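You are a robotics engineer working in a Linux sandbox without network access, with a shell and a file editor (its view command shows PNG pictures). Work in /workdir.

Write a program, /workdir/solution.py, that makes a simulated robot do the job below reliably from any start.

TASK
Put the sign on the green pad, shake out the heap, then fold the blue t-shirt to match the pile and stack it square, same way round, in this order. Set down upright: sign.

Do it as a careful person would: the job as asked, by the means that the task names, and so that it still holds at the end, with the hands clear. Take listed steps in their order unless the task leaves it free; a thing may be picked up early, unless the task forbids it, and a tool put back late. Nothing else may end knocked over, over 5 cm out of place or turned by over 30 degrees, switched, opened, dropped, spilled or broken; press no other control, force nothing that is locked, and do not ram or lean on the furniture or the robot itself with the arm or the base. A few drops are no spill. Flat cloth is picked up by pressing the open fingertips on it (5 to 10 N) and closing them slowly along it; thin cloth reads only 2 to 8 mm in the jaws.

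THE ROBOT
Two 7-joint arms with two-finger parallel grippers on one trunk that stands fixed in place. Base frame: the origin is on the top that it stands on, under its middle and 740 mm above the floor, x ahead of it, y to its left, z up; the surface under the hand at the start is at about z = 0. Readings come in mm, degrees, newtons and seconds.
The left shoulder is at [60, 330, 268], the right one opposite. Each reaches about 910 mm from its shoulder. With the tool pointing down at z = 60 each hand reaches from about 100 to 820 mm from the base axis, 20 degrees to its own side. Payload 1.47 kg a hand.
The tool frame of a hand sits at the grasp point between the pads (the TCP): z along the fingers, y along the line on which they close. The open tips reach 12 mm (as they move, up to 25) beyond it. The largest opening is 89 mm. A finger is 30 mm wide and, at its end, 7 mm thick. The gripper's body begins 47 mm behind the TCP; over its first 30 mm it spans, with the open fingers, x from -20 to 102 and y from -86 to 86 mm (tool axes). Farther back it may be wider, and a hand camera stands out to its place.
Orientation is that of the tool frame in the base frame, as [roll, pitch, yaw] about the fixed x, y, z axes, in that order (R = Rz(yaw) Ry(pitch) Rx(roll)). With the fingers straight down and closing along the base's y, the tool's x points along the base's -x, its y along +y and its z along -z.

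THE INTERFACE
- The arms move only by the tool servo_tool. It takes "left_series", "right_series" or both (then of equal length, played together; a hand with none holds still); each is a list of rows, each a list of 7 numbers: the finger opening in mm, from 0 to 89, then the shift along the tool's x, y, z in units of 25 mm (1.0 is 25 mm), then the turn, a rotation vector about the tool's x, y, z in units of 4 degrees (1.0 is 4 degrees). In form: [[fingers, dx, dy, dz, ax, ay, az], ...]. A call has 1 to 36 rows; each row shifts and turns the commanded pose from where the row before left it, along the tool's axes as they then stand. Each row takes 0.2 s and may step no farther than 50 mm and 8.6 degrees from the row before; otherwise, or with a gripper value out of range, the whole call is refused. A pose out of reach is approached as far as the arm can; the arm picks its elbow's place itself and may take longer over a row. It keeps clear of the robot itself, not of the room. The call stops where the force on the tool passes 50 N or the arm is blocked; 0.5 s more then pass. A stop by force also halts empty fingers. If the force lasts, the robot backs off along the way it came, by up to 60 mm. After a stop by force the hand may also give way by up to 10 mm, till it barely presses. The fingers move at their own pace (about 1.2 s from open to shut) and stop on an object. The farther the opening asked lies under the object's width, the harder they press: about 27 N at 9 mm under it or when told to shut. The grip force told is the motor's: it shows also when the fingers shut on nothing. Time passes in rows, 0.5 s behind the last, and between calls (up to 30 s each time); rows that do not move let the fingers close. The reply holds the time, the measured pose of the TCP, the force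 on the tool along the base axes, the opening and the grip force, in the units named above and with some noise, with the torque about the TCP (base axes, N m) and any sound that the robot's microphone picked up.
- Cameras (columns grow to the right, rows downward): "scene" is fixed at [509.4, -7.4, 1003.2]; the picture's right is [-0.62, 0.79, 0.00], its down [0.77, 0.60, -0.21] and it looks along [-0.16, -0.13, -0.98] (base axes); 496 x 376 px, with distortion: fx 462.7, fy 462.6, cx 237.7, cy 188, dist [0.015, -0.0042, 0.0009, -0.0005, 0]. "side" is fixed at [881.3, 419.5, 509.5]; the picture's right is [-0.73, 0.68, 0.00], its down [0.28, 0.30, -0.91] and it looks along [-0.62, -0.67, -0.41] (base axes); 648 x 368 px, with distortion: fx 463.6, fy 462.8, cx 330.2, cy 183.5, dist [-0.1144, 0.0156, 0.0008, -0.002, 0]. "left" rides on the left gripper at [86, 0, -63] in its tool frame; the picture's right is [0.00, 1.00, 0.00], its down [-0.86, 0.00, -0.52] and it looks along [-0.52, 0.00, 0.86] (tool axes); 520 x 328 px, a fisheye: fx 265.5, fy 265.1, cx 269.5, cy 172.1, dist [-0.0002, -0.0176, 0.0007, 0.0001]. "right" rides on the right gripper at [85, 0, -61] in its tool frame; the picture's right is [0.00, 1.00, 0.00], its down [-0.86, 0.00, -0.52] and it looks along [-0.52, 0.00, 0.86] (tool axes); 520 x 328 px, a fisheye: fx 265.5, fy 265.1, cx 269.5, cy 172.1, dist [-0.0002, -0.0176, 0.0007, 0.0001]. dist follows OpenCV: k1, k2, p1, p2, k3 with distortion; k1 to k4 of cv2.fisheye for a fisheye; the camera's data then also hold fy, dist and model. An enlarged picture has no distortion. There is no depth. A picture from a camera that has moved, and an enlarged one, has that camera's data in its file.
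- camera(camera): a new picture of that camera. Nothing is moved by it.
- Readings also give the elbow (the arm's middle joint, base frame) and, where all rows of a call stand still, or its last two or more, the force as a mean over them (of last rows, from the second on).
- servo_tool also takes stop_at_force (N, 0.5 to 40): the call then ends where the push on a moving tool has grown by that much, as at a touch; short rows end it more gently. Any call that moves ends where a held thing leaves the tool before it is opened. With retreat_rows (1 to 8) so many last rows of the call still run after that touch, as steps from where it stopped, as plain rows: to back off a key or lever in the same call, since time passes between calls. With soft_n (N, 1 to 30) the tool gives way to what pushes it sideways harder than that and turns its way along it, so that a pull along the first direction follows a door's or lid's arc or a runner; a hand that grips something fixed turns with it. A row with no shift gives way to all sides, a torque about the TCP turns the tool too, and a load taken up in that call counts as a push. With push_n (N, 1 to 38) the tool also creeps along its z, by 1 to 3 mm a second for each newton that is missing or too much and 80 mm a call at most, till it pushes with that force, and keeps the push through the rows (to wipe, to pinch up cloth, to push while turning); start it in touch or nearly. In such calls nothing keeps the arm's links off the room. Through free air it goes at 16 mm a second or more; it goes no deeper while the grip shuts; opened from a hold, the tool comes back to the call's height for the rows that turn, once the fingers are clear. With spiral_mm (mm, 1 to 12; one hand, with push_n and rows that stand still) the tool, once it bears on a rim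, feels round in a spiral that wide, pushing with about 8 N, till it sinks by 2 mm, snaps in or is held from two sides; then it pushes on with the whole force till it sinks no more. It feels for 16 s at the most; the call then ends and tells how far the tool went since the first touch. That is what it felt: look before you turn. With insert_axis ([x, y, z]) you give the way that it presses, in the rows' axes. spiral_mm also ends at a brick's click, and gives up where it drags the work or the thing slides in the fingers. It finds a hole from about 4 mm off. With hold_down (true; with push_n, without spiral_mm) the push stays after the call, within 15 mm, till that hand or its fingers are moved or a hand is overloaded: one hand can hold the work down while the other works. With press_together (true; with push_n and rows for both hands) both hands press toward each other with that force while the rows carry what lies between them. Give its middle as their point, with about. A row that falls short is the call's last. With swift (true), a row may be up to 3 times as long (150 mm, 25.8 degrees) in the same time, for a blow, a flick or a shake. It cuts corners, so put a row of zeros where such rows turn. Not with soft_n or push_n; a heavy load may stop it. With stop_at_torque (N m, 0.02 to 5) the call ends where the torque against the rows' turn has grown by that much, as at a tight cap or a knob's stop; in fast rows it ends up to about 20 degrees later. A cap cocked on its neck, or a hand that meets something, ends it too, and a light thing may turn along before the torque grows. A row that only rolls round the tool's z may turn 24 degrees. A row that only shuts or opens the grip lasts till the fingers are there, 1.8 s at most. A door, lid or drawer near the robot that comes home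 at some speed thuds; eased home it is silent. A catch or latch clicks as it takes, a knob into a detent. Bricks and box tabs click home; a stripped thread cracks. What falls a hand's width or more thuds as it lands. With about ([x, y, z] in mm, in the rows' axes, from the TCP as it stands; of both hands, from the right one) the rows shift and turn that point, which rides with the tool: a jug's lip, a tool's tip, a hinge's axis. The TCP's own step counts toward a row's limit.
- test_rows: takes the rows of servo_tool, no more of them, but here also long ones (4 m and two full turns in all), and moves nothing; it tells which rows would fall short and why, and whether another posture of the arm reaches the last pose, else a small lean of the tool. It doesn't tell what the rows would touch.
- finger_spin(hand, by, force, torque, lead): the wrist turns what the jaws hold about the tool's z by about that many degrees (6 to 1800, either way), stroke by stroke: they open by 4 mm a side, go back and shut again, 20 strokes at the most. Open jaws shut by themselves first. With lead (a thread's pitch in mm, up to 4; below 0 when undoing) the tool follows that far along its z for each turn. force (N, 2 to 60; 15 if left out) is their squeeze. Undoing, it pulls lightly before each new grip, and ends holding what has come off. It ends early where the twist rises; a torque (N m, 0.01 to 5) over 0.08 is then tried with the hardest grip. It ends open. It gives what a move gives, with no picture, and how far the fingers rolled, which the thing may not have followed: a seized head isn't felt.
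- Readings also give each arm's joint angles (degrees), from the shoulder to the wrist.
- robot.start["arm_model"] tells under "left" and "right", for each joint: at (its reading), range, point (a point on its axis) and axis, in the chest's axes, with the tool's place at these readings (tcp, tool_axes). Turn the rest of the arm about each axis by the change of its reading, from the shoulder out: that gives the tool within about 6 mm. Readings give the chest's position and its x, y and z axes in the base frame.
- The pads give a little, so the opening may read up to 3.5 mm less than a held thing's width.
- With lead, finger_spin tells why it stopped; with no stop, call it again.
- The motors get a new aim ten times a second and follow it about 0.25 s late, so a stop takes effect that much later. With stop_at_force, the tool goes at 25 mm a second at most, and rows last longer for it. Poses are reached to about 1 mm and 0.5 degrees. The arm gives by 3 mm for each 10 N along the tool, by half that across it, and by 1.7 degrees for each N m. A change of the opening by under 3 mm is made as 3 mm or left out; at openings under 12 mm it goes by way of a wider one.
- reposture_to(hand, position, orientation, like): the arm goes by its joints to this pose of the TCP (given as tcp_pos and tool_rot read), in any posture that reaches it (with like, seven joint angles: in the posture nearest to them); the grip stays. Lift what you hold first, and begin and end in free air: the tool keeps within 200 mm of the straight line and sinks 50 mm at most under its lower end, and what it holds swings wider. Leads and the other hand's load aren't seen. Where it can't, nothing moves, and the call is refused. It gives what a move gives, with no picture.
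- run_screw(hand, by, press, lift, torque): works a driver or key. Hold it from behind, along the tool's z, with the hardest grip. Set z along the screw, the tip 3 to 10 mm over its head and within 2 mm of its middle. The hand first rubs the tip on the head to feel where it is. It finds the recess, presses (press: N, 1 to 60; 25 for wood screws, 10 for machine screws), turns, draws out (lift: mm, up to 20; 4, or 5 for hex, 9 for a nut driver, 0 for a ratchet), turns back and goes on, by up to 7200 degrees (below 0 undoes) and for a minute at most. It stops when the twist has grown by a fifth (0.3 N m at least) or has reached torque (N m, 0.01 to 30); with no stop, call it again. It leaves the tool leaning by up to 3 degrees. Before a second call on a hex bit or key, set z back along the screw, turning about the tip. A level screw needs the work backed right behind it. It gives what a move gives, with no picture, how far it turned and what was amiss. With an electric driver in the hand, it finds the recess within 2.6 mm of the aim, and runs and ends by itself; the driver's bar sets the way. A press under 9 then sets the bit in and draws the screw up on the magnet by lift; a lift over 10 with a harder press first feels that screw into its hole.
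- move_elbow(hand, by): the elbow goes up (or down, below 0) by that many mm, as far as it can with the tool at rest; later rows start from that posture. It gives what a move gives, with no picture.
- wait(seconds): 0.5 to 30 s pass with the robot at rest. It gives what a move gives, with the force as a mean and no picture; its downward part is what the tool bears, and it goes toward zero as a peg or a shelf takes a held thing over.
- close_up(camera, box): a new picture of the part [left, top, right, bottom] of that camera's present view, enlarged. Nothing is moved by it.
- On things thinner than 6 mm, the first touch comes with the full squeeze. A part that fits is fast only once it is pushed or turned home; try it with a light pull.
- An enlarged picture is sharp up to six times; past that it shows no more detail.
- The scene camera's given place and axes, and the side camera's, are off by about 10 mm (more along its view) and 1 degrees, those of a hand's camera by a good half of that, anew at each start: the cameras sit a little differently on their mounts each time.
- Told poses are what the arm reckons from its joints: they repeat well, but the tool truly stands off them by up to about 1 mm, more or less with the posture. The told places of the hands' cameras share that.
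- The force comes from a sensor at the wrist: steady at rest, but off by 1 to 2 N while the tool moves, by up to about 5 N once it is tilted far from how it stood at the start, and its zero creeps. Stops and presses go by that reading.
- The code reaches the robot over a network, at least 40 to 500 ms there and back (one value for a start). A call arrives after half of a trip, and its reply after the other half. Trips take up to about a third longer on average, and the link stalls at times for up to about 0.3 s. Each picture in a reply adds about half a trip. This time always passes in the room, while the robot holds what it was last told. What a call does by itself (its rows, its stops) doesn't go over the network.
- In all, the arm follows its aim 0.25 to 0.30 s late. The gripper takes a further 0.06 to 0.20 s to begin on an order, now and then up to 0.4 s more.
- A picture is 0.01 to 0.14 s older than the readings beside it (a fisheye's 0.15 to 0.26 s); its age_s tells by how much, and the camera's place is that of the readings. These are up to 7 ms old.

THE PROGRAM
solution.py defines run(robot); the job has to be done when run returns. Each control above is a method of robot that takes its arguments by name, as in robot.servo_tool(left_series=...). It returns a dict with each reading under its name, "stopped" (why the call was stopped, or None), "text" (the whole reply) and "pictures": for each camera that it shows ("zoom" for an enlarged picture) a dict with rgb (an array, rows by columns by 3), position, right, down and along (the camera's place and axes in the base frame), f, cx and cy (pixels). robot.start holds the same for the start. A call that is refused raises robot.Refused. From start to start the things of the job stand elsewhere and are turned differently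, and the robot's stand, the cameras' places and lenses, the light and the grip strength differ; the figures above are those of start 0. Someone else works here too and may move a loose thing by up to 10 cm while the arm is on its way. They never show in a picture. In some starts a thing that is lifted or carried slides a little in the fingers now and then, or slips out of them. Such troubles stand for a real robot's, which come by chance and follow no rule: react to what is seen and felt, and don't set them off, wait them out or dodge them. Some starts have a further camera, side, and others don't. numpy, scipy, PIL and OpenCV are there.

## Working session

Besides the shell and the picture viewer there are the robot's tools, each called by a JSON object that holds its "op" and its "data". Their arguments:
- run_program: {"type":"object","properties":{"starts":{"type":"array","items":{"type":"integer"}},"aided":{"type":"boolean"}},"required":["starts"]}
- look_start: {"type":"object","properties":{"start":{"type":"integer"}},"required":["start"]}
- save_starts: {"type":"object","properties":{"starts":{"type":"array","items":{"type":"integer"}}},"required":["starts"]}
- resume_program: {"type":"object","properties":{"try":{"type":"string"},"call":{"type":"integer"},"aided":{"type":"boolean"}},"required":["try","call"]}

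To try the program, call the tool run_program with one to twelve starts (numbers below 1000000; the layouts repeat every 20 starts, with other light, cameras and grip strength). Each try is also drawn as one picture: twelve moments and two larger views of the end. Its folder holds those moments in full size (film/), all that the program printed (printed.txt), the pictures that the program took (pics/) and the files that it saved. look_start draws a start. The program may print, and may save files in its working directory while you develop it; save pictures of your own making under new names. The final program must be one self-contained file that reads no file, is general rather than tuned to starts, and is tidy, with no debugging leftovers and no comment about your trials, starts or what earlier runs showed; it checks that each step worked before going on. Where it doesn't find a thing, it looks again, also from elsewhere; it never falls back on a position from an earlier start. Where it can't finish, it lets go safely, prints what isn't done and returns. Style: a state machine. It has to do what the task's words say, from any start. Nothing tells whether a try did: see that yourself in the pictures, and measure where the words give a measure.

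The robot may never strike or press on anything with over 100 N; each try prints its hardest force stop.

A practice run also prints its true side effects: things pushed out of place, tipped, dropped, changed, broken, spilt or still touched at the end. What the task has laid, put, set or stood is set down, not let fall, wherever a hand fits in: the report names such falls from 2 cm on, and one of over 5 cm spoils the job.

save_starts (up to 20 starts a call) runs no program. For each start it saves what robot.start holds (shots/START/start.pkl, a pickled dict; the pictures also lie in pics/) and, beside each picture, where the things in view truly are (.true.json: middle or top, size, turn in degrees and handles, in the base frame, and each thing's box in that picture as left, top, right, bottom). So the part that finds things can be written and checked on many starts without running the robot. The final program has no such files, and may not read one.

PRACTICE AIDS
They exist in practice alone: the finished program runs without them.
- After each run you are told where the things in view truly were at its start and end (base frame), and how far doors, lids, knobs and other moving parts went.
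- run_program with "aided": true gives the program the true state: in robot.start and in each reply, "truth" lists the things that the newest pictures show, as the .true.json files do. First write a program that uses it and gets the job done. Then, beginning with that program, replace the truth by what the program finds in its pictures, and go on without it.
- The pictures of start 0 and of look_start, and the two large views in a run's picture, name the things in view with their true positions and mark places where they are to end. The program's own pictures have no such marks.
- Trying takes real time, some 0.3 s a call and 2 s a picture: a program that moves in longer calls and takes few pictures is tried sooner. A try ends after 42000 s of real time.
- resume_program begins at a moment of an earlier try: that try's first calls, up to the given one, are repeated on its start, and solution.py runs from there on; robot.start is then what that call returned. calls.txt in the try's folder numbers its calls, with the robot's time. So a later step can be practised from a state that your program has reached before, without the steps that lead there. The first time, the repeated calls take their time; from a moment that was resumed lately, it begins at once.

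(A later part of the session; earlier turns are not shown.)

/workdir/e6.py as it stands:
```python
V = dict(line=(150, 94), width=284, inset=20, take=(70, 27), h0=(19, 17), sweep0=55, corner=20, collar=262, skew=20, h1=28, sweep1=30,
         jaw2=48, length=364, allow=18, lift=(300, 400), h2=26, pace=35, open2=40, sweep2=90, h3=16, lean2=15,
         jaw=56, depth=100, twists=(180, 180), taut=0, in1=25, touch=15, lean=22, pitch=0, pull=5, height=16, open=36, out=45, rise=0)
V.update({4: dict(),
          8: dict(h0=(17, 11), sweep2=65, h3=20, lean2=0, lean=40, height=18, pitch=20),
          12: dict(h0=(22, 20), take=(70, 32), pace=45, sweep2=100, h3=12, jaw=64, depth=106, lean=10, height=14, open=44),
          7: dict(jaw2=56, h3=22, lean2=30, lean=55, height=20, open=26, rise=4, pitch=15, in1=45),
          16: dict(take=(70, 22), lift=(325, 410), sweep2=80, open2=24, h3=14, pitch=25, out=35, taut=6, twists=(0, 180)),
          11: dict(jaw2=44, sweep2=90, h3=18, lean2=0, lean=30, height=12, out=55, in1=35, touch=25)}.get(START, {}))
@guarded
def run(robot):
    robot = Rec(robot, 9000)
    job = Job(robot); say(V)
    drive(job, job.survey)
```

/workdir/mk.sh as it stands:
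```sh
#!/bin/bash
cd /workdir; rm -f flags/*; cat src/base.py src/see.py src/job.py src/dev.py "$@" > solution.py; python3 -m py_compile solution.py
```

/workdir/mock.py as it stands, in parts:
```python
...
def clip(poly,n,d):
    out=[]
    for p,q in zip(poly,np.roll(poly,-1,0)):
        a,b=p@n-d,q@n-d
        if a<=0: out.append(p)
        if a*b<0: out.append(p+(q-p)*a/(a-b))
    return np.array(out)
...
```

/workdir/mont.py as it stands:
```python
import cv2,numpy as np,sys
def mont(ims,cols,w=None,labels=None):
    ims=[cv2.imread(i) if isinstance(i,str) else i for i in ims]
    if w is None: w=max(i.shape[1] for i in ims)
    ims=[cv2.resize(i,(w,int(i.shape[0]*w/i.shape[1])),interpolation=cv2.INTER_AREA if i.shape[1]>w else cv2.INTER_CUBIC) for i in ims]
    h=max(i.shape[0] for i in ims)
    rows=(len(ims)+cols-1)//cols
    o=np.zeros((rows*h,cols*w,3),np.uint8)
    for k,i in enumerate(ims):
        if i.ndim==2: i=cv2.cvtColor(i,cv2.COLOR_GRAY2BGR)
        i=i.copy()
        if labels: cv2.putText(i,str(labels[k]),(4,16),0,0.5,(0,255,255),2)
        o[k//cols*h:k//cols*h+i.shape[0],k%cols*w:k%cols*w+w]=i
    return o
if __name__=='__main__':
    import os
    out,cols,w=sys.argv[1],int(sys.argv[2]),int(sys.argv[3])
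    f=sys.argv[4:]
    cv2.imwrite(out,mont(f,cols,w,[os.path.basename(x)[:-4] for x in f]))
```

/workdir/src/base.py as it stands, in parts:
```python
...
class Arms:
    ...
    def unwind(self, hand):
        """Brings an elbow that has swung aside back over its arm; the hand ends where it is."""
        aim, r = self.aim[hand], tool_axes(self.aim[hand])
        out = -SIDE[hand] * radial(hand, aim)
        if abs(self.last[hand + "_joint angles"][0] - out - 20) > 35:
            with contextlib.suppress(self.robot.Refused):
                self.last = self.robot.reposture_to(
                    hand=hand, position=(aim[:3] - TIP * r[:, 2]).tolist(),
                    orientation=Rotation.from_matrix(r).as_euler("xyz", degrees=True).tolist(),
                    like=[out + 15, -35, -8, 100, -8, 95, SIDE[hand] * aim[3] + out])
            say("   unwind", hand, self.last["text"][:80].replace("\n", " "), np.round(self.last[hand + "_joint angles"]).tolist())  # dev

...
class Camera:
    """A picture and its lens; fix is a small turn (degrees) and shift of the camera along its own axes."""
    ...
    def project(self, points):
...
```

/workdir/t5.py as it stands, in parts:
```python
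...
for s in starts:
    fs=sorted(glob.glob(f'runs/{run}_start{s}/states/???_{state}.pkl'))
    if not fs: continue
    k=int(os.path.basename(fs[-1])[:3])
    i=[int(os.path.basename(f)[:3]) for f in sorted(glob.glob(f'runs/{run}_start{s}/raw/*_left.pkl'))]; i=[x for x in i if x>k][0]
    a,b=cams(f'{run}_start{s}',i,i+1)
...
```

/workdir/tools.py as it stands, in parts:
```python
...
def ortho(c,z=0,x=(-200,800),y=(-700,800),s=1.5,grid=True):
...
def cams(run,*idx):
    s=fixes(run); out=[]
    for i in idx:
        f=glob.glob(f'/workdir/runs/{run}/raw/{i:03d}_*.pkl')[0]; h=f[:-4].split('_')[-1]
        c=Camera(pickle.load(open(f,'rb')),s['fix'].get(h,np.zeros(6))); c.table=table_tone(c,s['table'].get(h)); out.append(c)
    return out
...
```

```bash
cd /workdir; grep -E "^      n (8[3-9]|9|10[0-5])|unwind|out of reach" runs/021_start4/log.txt | cut -c1-220; echo; grep -E "unwind|out of reach" runs/021_start8/log.txt | cut -c1-220;  grep -h TEST runs/021_start*/log.txt | sort | uniq -c | cut -c1-250; python3 - <<'E'
import pickle
for n,k,r,t in pickle.load(open('/workdir/runs/021_start4/rec.pkl','rb')):
    if n=='reposture_to': print(k, r['time'], r['left_tcp_pos'], r['right_tcp_pos'], r['stopped'], r['text'][:200])
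E
```

```text
   unwind left time: 32.8 left_tcp_pos: [367.5, 262.4, 543.3] left_tool_rot: [179.8, -19.7, -12 [23.0, -34.0, -5.0, 100.0, -5.0, 94.0, 5.0]
   unwind right time: 34.8 left_tcp_pos: [367.2, 262.4, 543.6] left_tool_rot: [179.8, -19.8, -12 [54.0, -28.0, -7.0, 98.0, -5.0, 85.0, 4.0]
      n 83 see_packet {'left': [379, 250, 520, -14, 14, -4], 'right': [310, -71, 520, 46, 17, 17]} [[4, -28, 5, 94, 4, 100, -4], [38, -32, 4, 101, 4, 87, -4]]
      n 86 fold_collar {'left': [230, 217, 104, -1, 0, 0], 'right': [473, 213, 104, 9, 1, 2]} [[10, -62, 19, 164, 17, 77, 15], [46, 46, 12, 57, -9, 76, 48]]
      n 86 fold_collar {'left': [230, 217, 8, -1, 0, 0], 'right': [473, 213, 8, 9, 0, 0]} [[10, -62, 20, 164, 17, 77, 15], [48, 50, 11, 49, -9, 82, 47]]
      n 88 fold_collar {'left': [229, 227, 80, -1, 0, 0], 'right': [476, 223, 80, 9, 1, 2]} [[10, -63, 18, 164, 16, 78, 14], [48, 50, 12, 50, -9, 79, 48]]
      n 88 fold_collar {'left': [230, 302, 400, -1, 0, 0], 'right': [477, 298, 400, 9, 20, 30]} [[4, -53, 2, 124, 2, 109, 5], [48, 30, 13, 60, -9, 54, 52]]
      n 90 fold_collar {'left': [229, 267, 320, -1, 0, 0], 'right': [476, 263, 320, 9, 14, 20]} [[5, -59, 7, 140, 6, 99, 9], [47, 32, 13, 64, -8, 61, 50]]
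      n 94 fold_collar {'left': [229, 265, 287, -1, 0, 0], 'right': [476, 260, 287, 9, 12, 16]} [[6, -62, 8, 146, 7, 95, 9], [47, 35, 12, 62, -8, 64, 50]]
      n 94 fold_collar {'left': [227, 141, 224, -1, 0, 0], 'right': [474, 136, 224, 9, 0, 0]} [[10, -54, 28, 150, 22, 81, 23], [41, 32, 12, 71, -6, 78, 43]]
      n 96 fold_collar {'left': [225, 39, 131, -1, 0, 0], 'right': [472, 35, 131, 9, 0, 0]} [[7, -38, 48, 144, 30, 67, 34], [32, 17, 10, 100, -3, 63, 35]]
      n 96 fold_collar {'left': [224, -18, 59, -1, 0, 0], 'right': [471, -23, 59, 9, 0, 0]} [[0, -29, 58, 135, 28, 64, 41], [29, 10, 9, 110, -2, 61, 29]]
      n 96 fold_collar {'left': [223, -38, 26, -1, 0, 0], 'right': [470, -42, 26, 9, 0, 0]} [[-2, -26, 63, 132, 26, 63, 44], [27, 8, 8, 112, -1, 60, 27]]
      n 98 fold_collar {'left': [223, -47, 16, -1, 0, -4], 'right': [470, -51, 16, 9, 0, -4]} [[0, -27, 60, 135, 30, 59, 42], [28, 9, 8, 111, -5, 63, 30]]
      n 98 fold_collar {'left': [222, -128, 16, -1, 0, -15], 'right': [469, -132, 16, 9, 0, -15]} [[-5, -16, 70, 131, 31, 44, 46], [27, 5, 6, 115, -14, 69, 30]]
      n 98 fold_collar {'left': [222, -128, 106, -1, 0, 0], 'right': [469, -132, 106, 9, 0, 0]} [[-38, -16, 104, 116, 18, 61, 56], [23, -1, 3, 123, 0, 58, 17]]
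      n 99 see_packet {'left': [379, 250, 520, -14, 14, -4], 'right': [310, -71, 520, 46, 17, 17]} [[-1, -29, 8, 94, 6, 100, -6], [33, -33, 7, 102, 6, 87, -5]]
      n 103 look_at_pile {'right': [425, -388, 430, -9, 24, -4]} [[-1, -29, 8, 94, 6, 100, -6], [10, -39, -11, 121, -11, 74, 9]]
      n 105 stack {'left': [235, -37, 106, 89, 0, 0], 'right': [468, -42, 106, 89, 0, 0]} [[-23, -51, 72, 129, 49, 78, 115], [37, 7, -2, 113, 0, 60, -54]]
      n 105 stack {'left': [235, -37, 10, 89, 0, 0], 'right': [468, -42, 10, 89, 0, 0]} [[-23, -51, 72, 129, 49, 78, 115], [37, 7, -2, 113, 0, 60, -54]]

   unwind left time: 29.4 left_tcp_pos: [367.4, 263.1, 543.4] left_tool_rot: [180.0, -19.8, -12 [23.0, -34.0, -5.0, 100.0, -5.0, 94.0, 5.0]
   unwind right time: 31.3 left_tcp_pos: [367.5, 263.1, 543.3] left_tool_rot: [180.0, -19.8, -12 [54.0, -28.0, -7.0, 98.0, -5.0, 85.0, 4.0]
   unwind left time: 82.3 left_tcp_pos: [373.3, 251.7, 544.3] left_tool_rot: [-180.0, -14.7, -1 [25.0, -29.0, -6.0, 94.0, -4.0, 100.0, 4.0]
     32       TEST every row is in reach
{'hand': 'left', 'position': [367.5969507559206, 262.71316702214233, 543.5373742010452], 'orientation': [180.0, -19.69584838539799, -12.339087278326192], 'like': [27.339087278326197, -35, -8, 100, -8, 95, np.float64(-5.329070518200751e-15)]} 32.8 [367.5, 262.4, 543.3] [340.8, -75.5, 543.0] None time: 32.8
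left_tcp_pos: [367.5, 262.4, 543.3]
left_tool_rot: [179.8, -19.7, -12.3]
left_force: [-0.1, 0.0, 0.0]
left_moment: [-0.02, -0.02, 0.01]
left_gripper_width: 40.0
left_grasp_force: 0.1
left_j
{'hand': 'right', 'position': [340.7717796724896, -75.55057467180633, 542.838636441065], 'orientation': [180.0, -23.999999999999996, 42.18444331578877], 'like': [57.184443315788776, -35, -8, 100, -8, 95, np.float64(0.0)]} 34.8 [367.2, 262.4, 543.6] [341.3, -75.6, 542.7] None time: 34.8
left_tcp_pos: [367.2, 262.4, 543.6]
left_tool_rot: [179.8, -19.8, -12.4]
left_force: [-0.1, 0.1, 0.0]
left_moment: [-0.03, -0.02, 0.01]
left_gripper_width: 40.0
left_grasp_force: 0.0
left_j
```

```bash
cd /workdir; sed -i 's/like=\[out + 15, -35, -8, 100, -8, 95, SIDE\[hand\] \* aim\[3\] + out\])/like=vec(out + 15, -35, -8, 100, -8, 95, SIDE[hand] * aim[3] + out).tolist())/' src/base.py; grep -n "like=" src/base.py; ./mk.sh e6.py; python3 mock.py 11 | cut -c1-40; ./mk.sh e6.py
```

```text
131:                    like=vec(out + 15, -35, -8, 100, -8, 95, SIDE[hand] * aim[3] + out).tolist())
mock end t 224 true fix {'left': [0.02, 
```

{"op": "run_program", "data": {"starts": [4,8,12,7,16,11], "aided": true}}

```text
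start 4: the program ran to its end; ended at 246 s after 127 calls; force stops 0; side effects: none; picture: runs/022_start4/film.png
truly, at the start (base frame, mm): sign middle [597.0, -136.0, 20.0], turned 98.0 degrees; green pad top [585.0, -336.0, 6.0], turned 91.0 degrees; blue tour t-shirt middle [386.0, 15.0, 41.0], its own corners (two of the hem, then the upper outer ends) [[481.0, 28.0, 9.0], [378.0, -7.0, 1.0], [472.0, 122.0, 8.0], [461.0, -49.0, 1.0]], the middle of its top edge [280.0, 49.0, 4.0], 12% lying open; folded tour t-shirt middle [376.0, -417.0, 35.0], turned 92.0 degrees; folded tour t-shirt middle [370.0, -411.0, 15.0], turned 90.0 degrees; shirt board middle [411.0, -411.0, 3.0], turned 91.0 degrees; patch plug middle [352.0, -616.0, 11.0], turned 90.0 degrees; patch plug middle [352.0, -656.0, 11.0], turned 90.0 degrees; patch plug middle [352.0, -688.0, 11.0], turned 90.0 degrees; patch lead middle [253.0, -637.0, 7.0]
truly, at the end (base frame, mm): sign middle [593.0, -335.0, 26.0], turned 90.0 degrees; green pad top [585.0, -336.0, 6.0], turned 91.0 degrees; blue tour t-shirt middle [384.0, -408.0, 59.0], its own corners (two of the hem, then the upper outer ends) [[237.0, -462.0, 50.0], [259.0, -356.0, 57.0], [347.0, -290.0, 57.0], [376.0, -542.0, 56.0]], the middle of its top edge [218.0, -407.0, 47.0], 28% lying open; folded tour t-shirt middle [376.0, -417.0, 35.0], turned 92.0 degrees; folded tour t-shirt middle [370.0, -411.0, 15.0], turned 90.0 degrees; shirt board middle [411.0, -411.0, 3.0], turned 91.0 degrees; patch plug middle [352.0, -616.0, 11.0], turned 90.0 degrees; patch plug middle [352.0, -656.0, 11.0], turned 90.0 degrees
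truly, parts that move: brown shipping carton back bottom flap turns from 90 (shut) to 0 (open) degrees: 0 at the start, 0 to 0 on the way, 0 at the end; brown shipping carton back wall turns from 90 (shut) to 0 (open) degrees: 178 at the start, 178 to 178 on the way, 178 at the end; brown shipping carton left wall turns from 90 (shut) to 0 (open) degrees: 2 at the start, 2 to 2 on the way, 2 at the end; brown shipping carton front bottom flap turns from 90 (shut) to 0 (open) degrees: 0 at the start, 0 to 0 on the way, 0 at the end; brown shipping carton left bottom flap turns from 90 (shut) to 0 (open) degrees: 0 at the start, 0 to 0 on the way, 0 at the end

start 8: the program ran to its end; ended at 270 s after 131 calls; force stops 0; side effects: bt shirt is still touched; picture: runs/022_start8/film.png
truly, at the start (base frame, mm): sign middle [564.0, -157.0, 20.0], turned 75.0 degrees; green pad top [597.0, -350.0, 6.0], turned 87.0 degrees; blue tour t-shirt middle [386.0, 15.0, 41.0], its own corners (two of the hem, then the upper outer ends) [[481.0, 28.0, 9.0], [378.0, -7.0, 1.0], [472.0, 122.0, 8.0], [461.0, -49.0, 1.0]], the middle of its top edge [280.0, 50.0, 4.0], 12% lying open; folded tour t-shirt middle [384.0, -418.0, 35.0], turned 89.0 degrees; folded tour t-shirt middle [378.0, -408.0, 15.0], turned 86.0 degrees; shirt board middle [419.0, -414.0, 3.0], turned 87.0 degrees; patch plug middle [352.0, -616.0, 11.0], turned 90.0 degrees; patch plug middle [352.0, -656.0, 11.0], turned 90.0 degrees; patch plug middle [352.0, -688.0, 11.0], turned 90.0 degrees; patch lead middle [253.0, -636.0, 7.0]; patch plug middle [352.0, -728.0, 11.0], turned 90.0 degrees
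truly, at the end (base frame, mm): sign middle [605.0, -349.0, 26.0], turned 88.0 degrees; green pad top [597.0, -350.0, 6.0], turned 87.0 degrees; blue tour t-shirt middle [303.0, 131.0, 232.0], its own corners (two of the hem, then the upper outer ends) [[205.0, 30.0, 2.0], [207.0, 34.0, 243.0], [226.0, 132.0, 308.0], [449.0, 112.0, 196.0]], the middle of its top edge [342.0, 33.0, 278.0], 16% lying open
truly, parts that move: brown shipping carton back bottom flap turns from 90 (shut) to 0 (open) degrees: 0 at the start, 0 to 0 on the way, 0 at the end; brown shipping carton left bottom flap turns from 90 (shut) to 0 (open) degrees: 0 at the start, 0 to 0 on the way, 0 at the end; brown shipping carton front bottom flap turns from 90 (shut) to 0 (open) degrees: 0 at the start, 0 to 0 on the way, 0 at the end
timeout

start 12: the program ran to its end; ended at 133 s after 89 calls; force stops 0; side effects: none; picture: runs/022_start12/film.png
truly, at the start (base frame, mm): sign middle [595.0, -184.0, 20.0], turned 99.0 degrees; green pad top [597.0, -335.0, 6.0], turned 92.0 degrees; blue tour t-shirt middle [386.0, 15.0, 41.0], its own corners (two of the hem, then the upper outer ends) [[481.0, 28.0, 9.0], [378.0, -7.0, 1.0], [472.0, 122.0, 8.0], [461.0, -49.0, 1.0]], the middle of its top edge [280.0, 50.0, 4.0], 12% lying open; folded tour t-shirt middle [390.0, -420.0, 35.0], turned 93.0 degrees; folded tour t-shirt middle [385.0, -415.0, 15.0], turned 91.0 degrees; shirt board middle [425.0, -413.0, 3.0], turned 92.0 degrees
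truly, at the end (base frame, mm): sign middle [605.0, -318.0, 26.0], turned 93.0 degrees; green pad top [597.0, -335.0, 6.0], turned 92.0 degrees; blue tour t-shirt middle [386.0, 15.0, 41.0], its own corners (two of the hem, then the upper outer ends) [[481.0, 28.0, 9.0], [378.0, -7.0, 1.0], [472.0, 122.0, 8.0], [461.0, -49.0, 1.0]], the middle of its top edge [280.0, 50.0, 4.0], 12% lying open; folded tour t-shirt middle [386.0, -421.0, 35.0], turned 94.0 degrees; folded tour t-shirt middle [385.0, -415.0, 15.0], turned 91.0 degrees; shirt board middle [424.0, -413.0, 3.0], turned 92.0 degrees

start 7: the program ran to its end; ended at 240 s after 125 calls; force stops 0; side effects: none; picture: runs/022_start7/film.png
truly, at the start (base frame, mm): sign middle [600.0, -174.0, 20.0], turned 115.0 degrees; green pad top [590.0, -345.0, 6.0], turned 89.0 degrees; blue tour t-shirt middle [374.0, 45.0, 41.0], its own corners (two of the hem, then the upper outer ends) [[279.0, 32.0, 9.0], [382.0, 67.0, 1.0], [288.0, -62.0, 8.0], [299.0, 109.0, 1.0]], the middle of its top edge [480.0, 11.0, 4.0], 12% lying open; folded tour t-shirt middle [380.0, -420.0, 35.0], turned 91.0 degrees; folded tour t-shirt middle [374.0, -412.0, 15.0], turned 88.0 degrees; shirt board middle [414.0, -415.0, 3.0], turned 89.0 degrees; patch plug middle [352.0, -616.0, 11.0], turned 90.0 degrees
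truly, at the end (base frame, mm): sign middle [597.0, -345.0, 26.0], turned 90.0 degrees; green pad top [590.0, -345.0, 6.0], turned 89.0 degrees; blue tour t-shirt middle [391.0, -416.0, 59.0], its own corners (two of the hem, then the upper outer ends) [[247.0, -458.0, 57.0], [249.0, -369.0, 61.0], [365.0, -298.0, 56.0], [365.0, -527.0, 58.0]], the middle of its top edge [225.0, -428.0, 47.0], 29% lying open; folded tour t-shirt middle [380.0, -420.0, 35.0], turned 91.0 degrees; folded tour t-shirt middle [373.0, -412.0, 15.0], turned 88.0 degrees; shirt board middle [414.0, -415.0, 3.0], turned 89.0 degrees; patch plug middle [352.0, -616.0, 11.0], turned 90.0 degrees; patch plug middle [352.0, -656.0, 11.0], turned 90.0 degrees

start 16: the program ran to its end; ended at 298 s after 138 calls; force stops 0; side effects: none; picture: runs/022_start16/film.png
truly, at the start (base frame, mm): sign middle [590.0, -192.0, 20.0], turned 89.0 degrees; green pad top [585.0, -348.0, 6.0], turned 90.0 degrees; blue tour t-shirt middle [374.0, 45.0, 41.0], its own corners (two of the hem, then the upper outer ends) [[279.0, 32.0, 9.0], [382.0, 67.0, 1.0], [288.0, -62.0, 8.0], [299.0, 109.0, 1.0]], the middle of its top edge [480.0, 11.0, 4.0], 12% lying open; folded tour t-shirt middle [375.0, -426.0, 35.0], turned 91.0 degrees; folded tour t-shirt middle [369.0, -418.0, 15.0], turned 89.0 degrees; shirt board middle [410.0, -420.0, 3.0], turned 90.0 degrees
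truly, at the end (base frame, mm): sign middle [590.0, -346.0, 26.0], turned 90.0 degrees; green pad top [585.0, -348.0, 6.0], turned 90.0 degrees; blue tour t-shirt middle [406.0, -383.0, 59.0], its own corners (two of the hem, then the upper outer ends) [[397.0, -265.0, 15.0], [344.0, -293.0, 47.0], [354.0, -279.0, 67.0], [388.0, -565.0, 7.0]], the middle of its top edge [219.0, -392.0, 47.0], 30% lying open; folded tour t-shirt middle [375.0, -425.0, 35.0], turned 91.0 degrees; folded tour t-shirt middle [369.0, -418.0, 15.0], turned 89.0 degrees; shirt board middle [410.0, -420.0, 3.0], turned 90.0 degrees; patch plug middle [352.0, -616.0, 11.0], turned 90.0 degrees; patch plug middle [352.0, -656.0, 11.0], turned 90.0 degrees
truly, parts that move: brown shipping carton back wall turns from 90 (shut) to 0 (open) degrees: 178 at the start, 178 to 178 on the way, 178 at the end; brown shipping carton back bottom flap turns from 90 (shut) to 0 (open) degrees: 0 at the start, 0 to 0 on the way, 0 at the end; brown shipping carton left wall turns from 90 (shut) to 0 (open) degrees: 2 at the start, 2 to 2 on the way, 2 at the end; brown shipping carton left bottom flap turns from 90 (shut) to 0 (open) degrees: 0 at the start, 0 to 0 on the way, 0 at the end; brown shipping carton front bottom flap turns from 90 (shut) to 0 (open) degrees: 0 at the start, 0 to 0 on the way, 0 at the end

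start 11: the program ran to its end; ended at 280 s after 127 calls; force stops 0; side effects: none; picture: runs/022_start11/film.png
truly, at the start (base frame, mm): sign middle [574.0, -188.0, 20.0], turned 86.0 degrees; green pad top [604.0, -352.0, 6.0], turned 89.0 degrees; blue tour t-shirt middle [374.0, 45.0, 41.0], its own corners (two of the hem, then the upper outer ends) [[279.0, 32.0, 9.0], [382.0, 67.0, 1.0], [288.0, -62.0, 8.0], [299.0, 109.0, 1.0]], the middle of its top edge [480.0, 11.0, 4.0], 12% lying open; folded tour t-shirt middle [392.0, -425.0, 35.0], turned 90.0 degrees; folded tour t-shirt middle [386.0, -416.0, 15.0], turned 87.0 degrees; shirt board middle [427.0, -420.0, 3.0], turned 89.0 degrees
truly, at the end (base frame, mm): sign middle [613.0, -351.0, 26.0], turned 90.0 degrees; green pad top [604.0, -352.0, 6.0], turned 89.0 degrees; blue tour t-shirt middle [424.0, -389.0, 62.0], its own corners (two of the hem, then the upper outer ends) [[409.0, -260.0, 3.0], [303.0, -317.0, 47.0], [392.0, -308.0, 71.0], [413.0, -567.0, 42.0]], the middle of its top edge [232.0, -388.0, 47.0], 30% lying open; folded tour t-shirt middle [392.0, -425.0, 35.0], turned 90.0 degrees; folded tour t-shirt middle [386.0, -416.0, 15.0], turned 87.0 degrees; shirt board middle [427.0, -420.0, 3.0], turned 89.0 degrees; patch plug middle [352.0, -616.0, 11.0], turned 90.0 degrees; patch plug middle [352.0, -656.0, 11.0], turned 90.0 degrees
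truly, parts that move: brown shipping carton front bottom flap turns from 90 (shut) to 0 (open) degrees: 0 at the start, 0 to 0 on the way, 0 at the end
```

```bash
cd /workdir; for s in 4 7 16 11 8 12; do echo "--- $s"; grep -E "^==|SLIP|packet|^held|^stack|^edges|out of reach|TIMEOUT|Error|unwind" runs/022_start$s/log.txt | cut -c1-150 | sed 's/^== //' | awk '/^[a-z_]+ [0-9]$/{printf "%s ", $1; next} {print "\n  " $0}' | grep -v "^$" | grep -v unwind; tail -1 runs/022_start$s/log.txt | cut -c1-80; done; cat t3.py t4.py; python3 t3.py 022 4 7 16 11
```

```text
--- 4
survey fetch_sign place_sign check_sign study 
take_tip draw_out take_end spread take_shoulder 
lay_flat study turn_over fold_side 
pull_strip 
  packet [354. 101.] [674. 280.] 89.7 9
fold_collar 
  packet [344. -17.] [460. 284.] 90.6 5
  held 68 hem [[434.0, -42.0], [404.0, -42.0], [374.0, -41.0], [344.0, -43.0], [314.0, -42.0], [284.0, -43.0], [254.0, -43.0]]
stack 
  packet [332.  29.] [344. 287.] -83.2 17
  edges [[72.0, -146.0], [72.0, 145.0]]
check_stack 
  stack [-0.  8.] [348. 305.] -2.1 5
      {'name': 'blue tour t-shirt', 'centre': [384.0, -408.0, 59.0], 'corners': 
--- 7
survey fetch_sign place_sign check_sign study take_tip draw_out take_end spread take_shoulder lay_flat study turn_over fold_side 
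pull_strip 
  packet [349. 100.] [676. 281.] 89.4 9
fold_collar 
  packet [336. -18.] [467. 282.] 90.2 5
  held 78 hem [[427.0, -39.0], [397.0, -39.0], [367.0, -39.0], [337.0, -41.0], [307.0, -40.0], [277.0, -40.0], [247.0, -37.0]]
stack 
  packet [322.  41.] [348. 288.] -83.1 19
  edges [[74.0, -150.0], [74.0, 143.0]]
check_stack 
  stack [-2. -4.] [343. 303.] 1.3 8
      {'name': 'blue tour t-shirt', 'centre': [391.0, -416.0, 59.0], 'corners': 
--- 16
survey fetch_sign check_sign fetch_sign place_sign check_sign study 
take_tip draw_out take_end spread take_shoulder lay_flat study turn_over fold_side 
pull_strip 
  packet [354. 101.] [675. 282.] 89.9 12
fold_collar 
  packet [360.   5.] [521. 283.] 92.7 11
  held 69 hem [[451.0, -18.0], [421.0, -19.0], [391.0, -20.0], [361.0, -21.0], [331.0, -22.0], [301.0, -22.0], [271.0, -25.0]]
stack 
  packet [359.  55.] [351. 291.] -86.8 24
  edges [[76.0, -144.0], [76.0, 144.0]]
check_stack 
  stack [-3. 12.] [352. 314.] 4.2 17
      {'name': 'blue tour t-shirt', 'centre': [406.0, -383.0, 59.0], 'corners': 
--- 11
survey fetch_sign place_sign check_sign study 
take_tip draw_out take_end spread take_shoulder lay_flat study turn_over fold_side 
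pull_strip 
  packet [353. 101.] [672. 288.] 90.0 4
fold_collar 
  packet [368.   8.] [517. 287.] 91.6 10
  held 65 hem [[456.0, -60.0], [426.0, -58.0], [396.0, -54.0], [366.0, -59.0], [336.0, -61.0], [306.0, -65.0], [276.0, -64.0]]
stack 
  packet [377.  38.] [356. 305.] -93.1 4
  edges [[78.0, -150.0], [78.0, 149.0]]
check_stack 
  stack [-7. 12.] [352. 318.] -2.0 11
      {'name': 'blue tour t-shirt', 'centre': [424.0, -389.0, 62.0], 'corners': 
--- 8
survey fetch_sign place_sign check_sign study 
take_tip draw_out take_end spread take_shoulder 
study take_tip draw_out take_end spread take_shoulder lay_flat study 
turn_over fold_side pull_strip 
  packet [356.  99.] [661. 285.] 89.1 17
fold_collar 
  packet [349.  19.] [523. 288.] 93.6 12
  held 72 hem [[440.0, -55.0], [410.0, -57.0], [380.0, -54.0], [350.0, -58.0], [320.0, -60.0], [290.0, -62.0], [260.0, -63.0]]
stack 
  packet [344.  84.] [327. 300.] -87.6 9
  edges [[64.0, -156.0], [64.0, 149.0]]
  TIMEOUT
TIMEOUT
--- 12
survey fetch_sign place_sign check_sign fetch_sign check_sign fetch_sign check_sign fetch_sign check_sign fetch_sign check_sign fetch_sign check_sign fetch_sign check_sign fetch_sign 
== fetch_sign 8
import sys,re
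from tools import *
run=sys.argv[1]; starts=sys.argv[2:]
ims=[];lab=[]
for s in starts:
    fs=sorted(glob.glob(f'runs/{run}_start{s}/states/*_check_stack.pkl'))
    if not fs: continue
    k=int(os.path.basename(fs[0])[:3])
    i=[int(os.path.basename(f)[:3]) for f in sorted(glob.glob(f'runs/{run}_start{s}/raw/*_right.pkl'))]; i=[x for x in i if x>k][0]
    c,=cams(f'{run}_start{s}',i)
    ims.append(ortho(c,55,(120,660),(-640,-200),0.9,False)); lab.append(f'{s}:{i}')
cv2.imwrite('v/a.jpg',mont(ims,3,489,lab))
import sys
from tools import *
run=sys.argv[1]; starts=sys.argv[2:]
ims=[];lab=[]
for s in starts:
    fs=[f for f in sorted(glob.glob(f'runs/{run}_start{s}/raw/*_side.pkl')) if '000_' not in f][:5]
    for k,f in enumerate(fs):
        c=Camera(pickle.load(open(f,'rb')))
        ctr=[(350,200,20),(350,25,240),(550,-420,230),(400,-420,70),(380,-420,60)][k]; half=[110,150,105,90,90][k]
        u,v=c.project(np.array(ctr,float)); M=np.float32([[1,0,half-u],[0,1,half*.8-v]])
        im=cv2.warpAffine(np.ascontiguousarray(c.rgb[...,::-1]),M,(2*half,int(1.6*half)))
        ims.append(im); lab.append(f'{s}:{os.path.basename(f)[:3]}')
cv2.imwrite('v/a.jpg',mont(ims,5,380,lab))
```

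View /workdir/v/a.jpg

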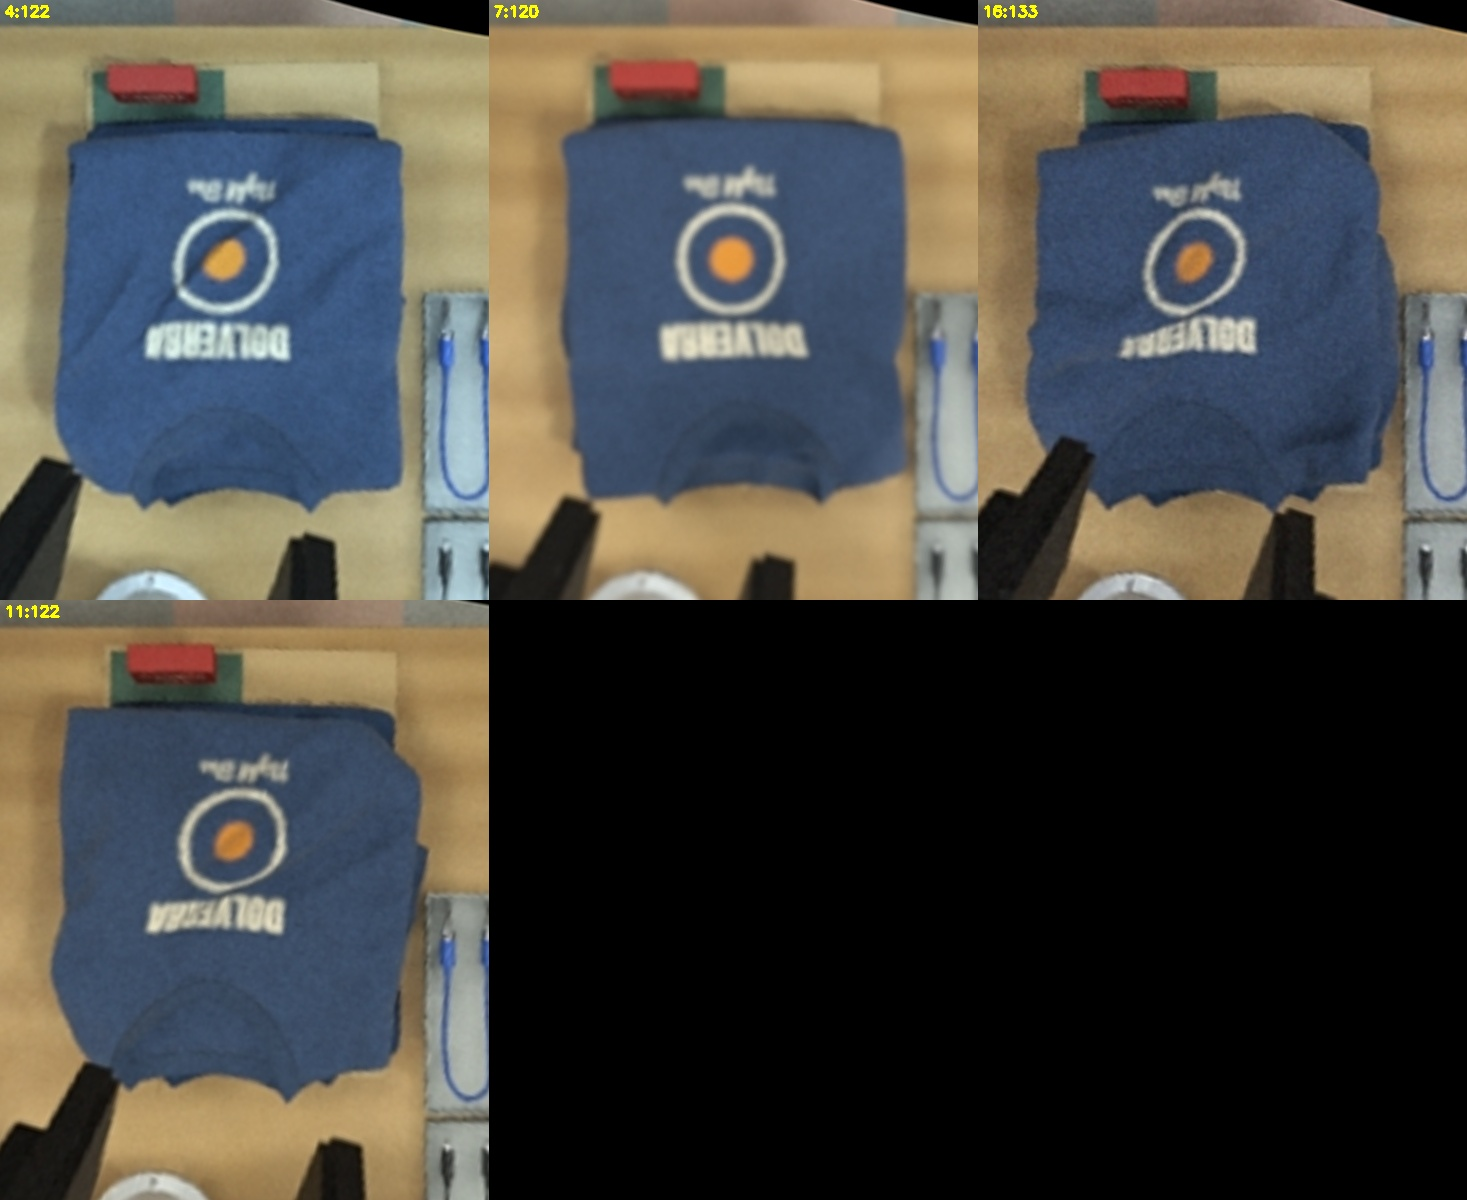

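```bash
cd /workdir
cp src/job.py v/job_022.py; for s in 4 7 16 11; do grep "'corners'" runs/022_start$s/log.txt | tail -1 | cut -c1-600; done; cat > t8.py <<'E'
import sys
from tools import *
run=sys.argv[1]; starts=sys.argv[2:]
ims=[];lab=[]
def stretch(im):
    g=im.astype(np.float32); return np.clip((g-10)*1.7,0,255).astype(np.uint8)
for s in starts:
  row=[]
  for state,X,Y in (('pull_strip',(170,540),(-270,470)),('fold_collar',(170,540),(-460,290)),('stack',(170,540),(-190,290))):
    fs=sorted(glob.glob(f'runs/{run}_start{s}/states/???_{state}.pkl'))
    if not fs: continue
    k=int(os.path.basename(fs[-1])[:3])
    i=[int(os.path.basename(f)[:3]) for f in sorted(glob.glob(f'runs/{run}_start{s}/raw/*_left.pkl'))]; i=[x for x in i if x>k][0]
    a,b=cams(f'{run}_start{s}',i,i+1); sc=1.05; mid=100
    A=ortho(a,10,X,Y,sc,False); B=ortho(b,10,X,Y,sc,False); n=int((Y[1]-mid)/sc); A[:,n:]=B[:,n:]
    row.append(stretch(A))
  im=np.hstack(row); cv2.putText(im,s,(4,18),0,.7,(0,0,255),2); ims.append(im)
w=max(i.shape[1] for i in ims)
cv2.imwrite('v/a.jpg',np.vstack([np.pad(i,((0,4),(0,w-i.shape[1]),(0,0))) for i in ims]))
E
python3 t8.py 022 4 7 16 11 8
```

```text
      {'name': 'blue tour t-shirt', 'centre': [384.0, -408.0, 59.0], 'corners': [[233.0, -268.0, 38.0], [229.0, -561.0, 64.0], [526.0, -560.0, 58.0], [527.0, -263.0, 57.0]], 'top_z': 89.0, 'lies_open': 0.28}
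      {'name': 'blue tour t-shirt', 'centre': [391.0, -416.0, 59.0], 'corners': [[226.0, -292.0, 69.0], [240.0, -577.0, 46.0], [541.0, -566.0, 55.0], [532.0, -269.0, 56.0]], 'top_z': 89.0, 'lies_open': 0.29}
      {'name': 'blue tour t-shirt', 'centre': [406.0, -383.0, 59.0], 'corners': [[245.0, -252.0, 24.0], [235.0, -546.0, 79.0], [508.0, -555.0, 62.0], [516.0, -255.0, 15.0]], 'top_z': 107.0, 'lies_open': 0.3}
      {'name': 'blue tour t-shirt', 'centre': [424.0, -389.0, 62.0], 'corners': [[243.0, -550.0, 55.0], [502.0, -575.0, 62.0], [561.0, -264.0, 66.0], [260.0, -265.0, 38.0]], 'top_z': 103.0, 'lies_open': 0.3}
```

View /workdir/v/a.jpg

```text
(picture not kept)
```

```bash
cd /workdir; cat > t4.py <<'E'
import sys
from tools import *
run=sys.argv[1]; which=sys.argv[2]; starts=sys.argv[3:]
ims=[];lab=[]
def stretch(im):
    g=im.astype(np.float32); return np.clip((g-8)*1.5,0,255).astype(np.uint8)
W={'fold':('fold_collar',[((350,150,210),200),((350,150,170),180),((350,120,120),150),((350,60,40),120),((350,40,20),120)]),
   'stack':('stack',[None,((350,50,230),150),((545,-420,210),105),((400,-420,70),85),((380,-420,60),85),((380,-420,60),85)])}[which]
for s in starts:
    k=int(os.path.basename(sorted(glob.glob(f'runs/{run}_start{s}/states/???_{W[0]}.pkl'))[-1])[:3])
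    fs=[f for f in sorted(glob.glob(f'runs/{run}_start{s}/raw/*_side.pkl')) if int(os.path.basename(f)[:3])>k]
    for j,w in enumerate(W[1]):
        if not w: continue
        if j>=len(fs): ims.append(np.zeros((80,100,3),np.uint8)); lab.append(''); continue
        c=Camera(pickle.load(open(fs[j],'rb'))); ctr,half=w
        u,v=c.project(np.array(ctr,float)); M=np.float32([[1,0,half-u],[0,1,half*.9-v]])
        ims.append(stretch(cv2.warpAffine(np.ascontiguousarray(c.rgb[...,::-1]),M,(2*half,int(1.8*half))))); lab.append(f'{s}:{os.path.basename(fs[j])[:3]}')
cv2.imwrite('v/a.jpg',mont(ims,5,380,lab))
E
python3 t4.py 022 fold 4 7 16 11 8; cp v/a.jpg v/b.jpg; python3 t4.py 022 stack 4 7 16 11; for s in 4 7; do sed -n '/== pull_strip/,$p' runs/022_start$s/log.txt | grep -E "^ #" | grep -E "pinch|carry|let_go|drive" | cut -c1-190 | sed 's/ real [0-9]* t=[0-9.]*//'; done
```

```text
 #81 pinch  | l [461, -231, 4, -10, 0, 0] F[0.2, 0.0, 0.3] w39.6 | r [235, -222, 7, -1, 0, 0] F[-0.3, -0.1, 0.2] w39.6
 #82 pinch  | l [462, -232, 4, -10, 0, 0] F[-0.1, 1.4, 6.1] w4.3 | r [236, -222, 3, 0, 0, 0] F[-0.6, 0.4, 6.2] w4.1
 #83 carry  | l [480, -384, 69, -10, 18, -31] F[-0.3, 0.3, -0.2] w4.1 | r [251, -384, 71, 0, 0, 0] F[-0.1, 0.3, -0.4] w4.1
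 #85 let_go  | l [479, -415, 158, -11, 21, -38] F[0.0, 0.1, -0.1] w36.0 | r [251, -414, 161, 0, 0, 0] F[-0.1, 0.2, -0.8] w35.6
 #89 pinch  | l [219, 171, 6, 0, 0, 0] F[0.1, 0.0, 0.2] w48.0 | r [461, 169, 4, 11, 0, 0] F[-0.2, -0.2, 0.9] w48.0
 #90 pinch  | l [220, 169, 4, 0, 0, 0] F[-0.2, 0.2, 5.7] w6.4 | r [463, 169, 3, 10, 0, 0] F[-0.6, -2.7, 6.9] w4.1
 #91 carry  | l [217, 300, 399, 0, 0, 0] F[0.5, 0.0, -0.5] w4.1 | r [463, 302, 395, 11, 19, 30] F[-1.9, -2.1, -0.3] w2.4
 #93 carry  | l [217, 265, 321, 0, 0, 0] F[0.5, 0.0, -0.4] w4.1 | r [462, 267, 318, 11, 12, 18] F[-1.2, -1.4, -0.1] w2.4
 #97 carry  | l [217, 158, 224, 0, 0, 0] F[0.4, -0.2, -0.1] w4.1 | r [463, 159, 222, 10, 0, 0] F[-0.7, 0.0, 0.0] w2.4
 #99 carry  | l [219, -23, 25, 0, 0, 0] F[0.9, 0.2, 2.0] w4.1 | r [465, -22, 22, 11, 0, 0] F[-1.1, 0.6, 0.6] w2.4
 #101 let_go  | l [220, -113, 104, 1, 0, 0] F[0.4, -0.1, -0.2] w40.0 | r [467, -113, 101, 11, 0, 0] F[-0.2, -0.4, -0.4] w40.5
 #108 pinch  | l [220, -54, 8, 97, 0, 0] F[0.2, 0.6, 1.8] w56.4 | r [458, -29, 6, 97, 0, 0] F[-1.0, 0.2, 2.5] w56.8
 #109 pinch  | l [224, -55, 10, 97, 0, 0] F[5.2, 0.6, 7.7] w9.7 | r [455, -27, 8, 97, -1, 0] F[-8.2, -0.9, 8.4] w8.0
 #110 carry  | l [214, 35, 344, 96, 10, 1] F[5.1, 0.4, -0.8] w8.4 | r [443, 62, 344, 97, -7, 2] F[-4.9, -0.3, -0.9] w7.1
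 #112 carry  | l [533, -301, 306, 0, 9, -38] F[0.0, -4.1, -0.2] w8.0 | r [538, -531, 312, 0, 1, 25] F[-1.2, 2.3, -0.9] w6.4
 #114 carry  | l [304, -300, 91, 0, 0, -22] F[0.2, -5.0, -0.3] w8.0 | r [304, -531, 86, 0, 0, 22] F[-1.1, 2.8, -0.5] w6.4
 #116 carry  | l [308, -300, 64, 0, 0, -23] F[-0.2, -4.8, 1.7] w8.0 | r [310, -532, 58, 0, 0, 22] F[-2.1, 3.9, 2.6] w6.4
 #79 pinch  | l [459, -231, 4, -11, 0, 0] F[0.2, -0.2, 1.6] w40.0 | r [224, -223, 8, -1, -1, 0] F[-0.1, 0.4, 0.3] w40.0
 #80 pinch  | l [460, -232, 4, -11, 0, 0] F[-0.2, 1.4, 6.4] w4.1 | r [226, -222, 4, -1, 0, 0] F[-0.4, 0.7, 5.8] w5.2
 #81 carry  | l [479, -386, 70, -11, 18, -31] F[-0.3, 1.3, -2.5] w3.6 | r [240, -384, 72, -1, -1, 0] F[0.2, 0.7, 0.0] w5.2
 #83 let_go  | l [479, -414, 156, -10, 22, -38] F[1.1, 1.0, -3.7] w35.6 | r [240, -413, 162, -1, 0, -1] F[-0.1, 0.1, 0.2] w36.0
 #87 pinch  | l [212, 168, 11, 0, 0, 0] F[-0.1, 0.0, 0.0] w55.6 | r [456, 165, 5, 10, 0, 0] F[-0.4, 0.2, 0.5] w56.0
 #88 pinch  | l [213, 165, 4, 0, 0, 0] F[0.2, 0.1, 7.8] w7.6 | r [458, 166, 5, 10, 0, 0] F[0.5, -0.3, 7.0] w3.6
 #89 carry  | l [210, 299, 399, 0, 0, 1] F[1.3, 0.0, -0.7] w6.4 | r [459, 301, 394, 10, 19, 30] F[-1.2, 0.2, -0.6] w2.8
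 #91 carry  | l [210, 265, 311, 0, 0, 1] F[1.2, 0.0, -0.3] w6.4 | r [460, 265, 313, 10, 12, 18] F[-1.2, 0.2, -0.2] w2.8
 #95 carry  | l [210, 166, 216, 0, 0, 1] F[1.0, 0.4, -0.2] w6.4 | r [461, 164, 219, 10, 0, 0] F[-0.9, 0.4, -0.1] w2.8
 #97 carry  | l [210, -7, 23, 0, 0, 1] F[0.9, 0.6, 1.9] w6.9 | r [461, -10, 26, 10, 0, 0] F[-1.6, 0.7, 0.7] w2.8
 #99 let_go  | l [211, -98, 108, 0, 0, 0] F[-0.1, -0.4, 0.1] w39.6 | r [461, -101, 113, 10, 0, 0] F[-0.2, 0.5, -0.3] w40.0
 #106 pinch  | l [205, -44, 7, 97, 0, 1] F[0.1, 0.3, 4.4] w56.0 | r [449, -19, 11, 97, 0, 0] F[-0.3, 0.3, 0.8] w56.0
 #107 pinch  | l [208, -45, 11, 97, 0, 0] F[4.8, -0.1, 7.2] w8.4 | r [448, -18, 8, 97, 0, 0] F[-3.9, -0.6, 7.4] w7.1
 #108 carry  | l [199, 43, 349, 97, 9, 2] F[3.0, 0.6, -0.8] w8.0 | r [435, 71, 350, 97, -7, 2] F[-3.3, -0.1, -0.5] w6.4
 #110 carry  | l [541, -301, 309, 0, 0, -46] F[0.7, -3.1, -4.3] w7.1 | r [544, -538, 314, 0, 2, 45] F[-0.1, 3.9, -0.6] w6.0
 #112 carry  | l [308, -295, 92, 0, -15, -55] F[1.2, -5.2, -4.8] w7.1 | r [306, -538, 84, 0, -14, 56] F[0.6, 5.5, 0.0] w6.0
 #114 carry  | l [311, -296, 68, 0, -8, -55] F[0.5, -4.8, -3.5] w7.1 | r [311, -539, 60, 0, -7, 55] F[0.1, 4.9, 1.7] w6.0
```

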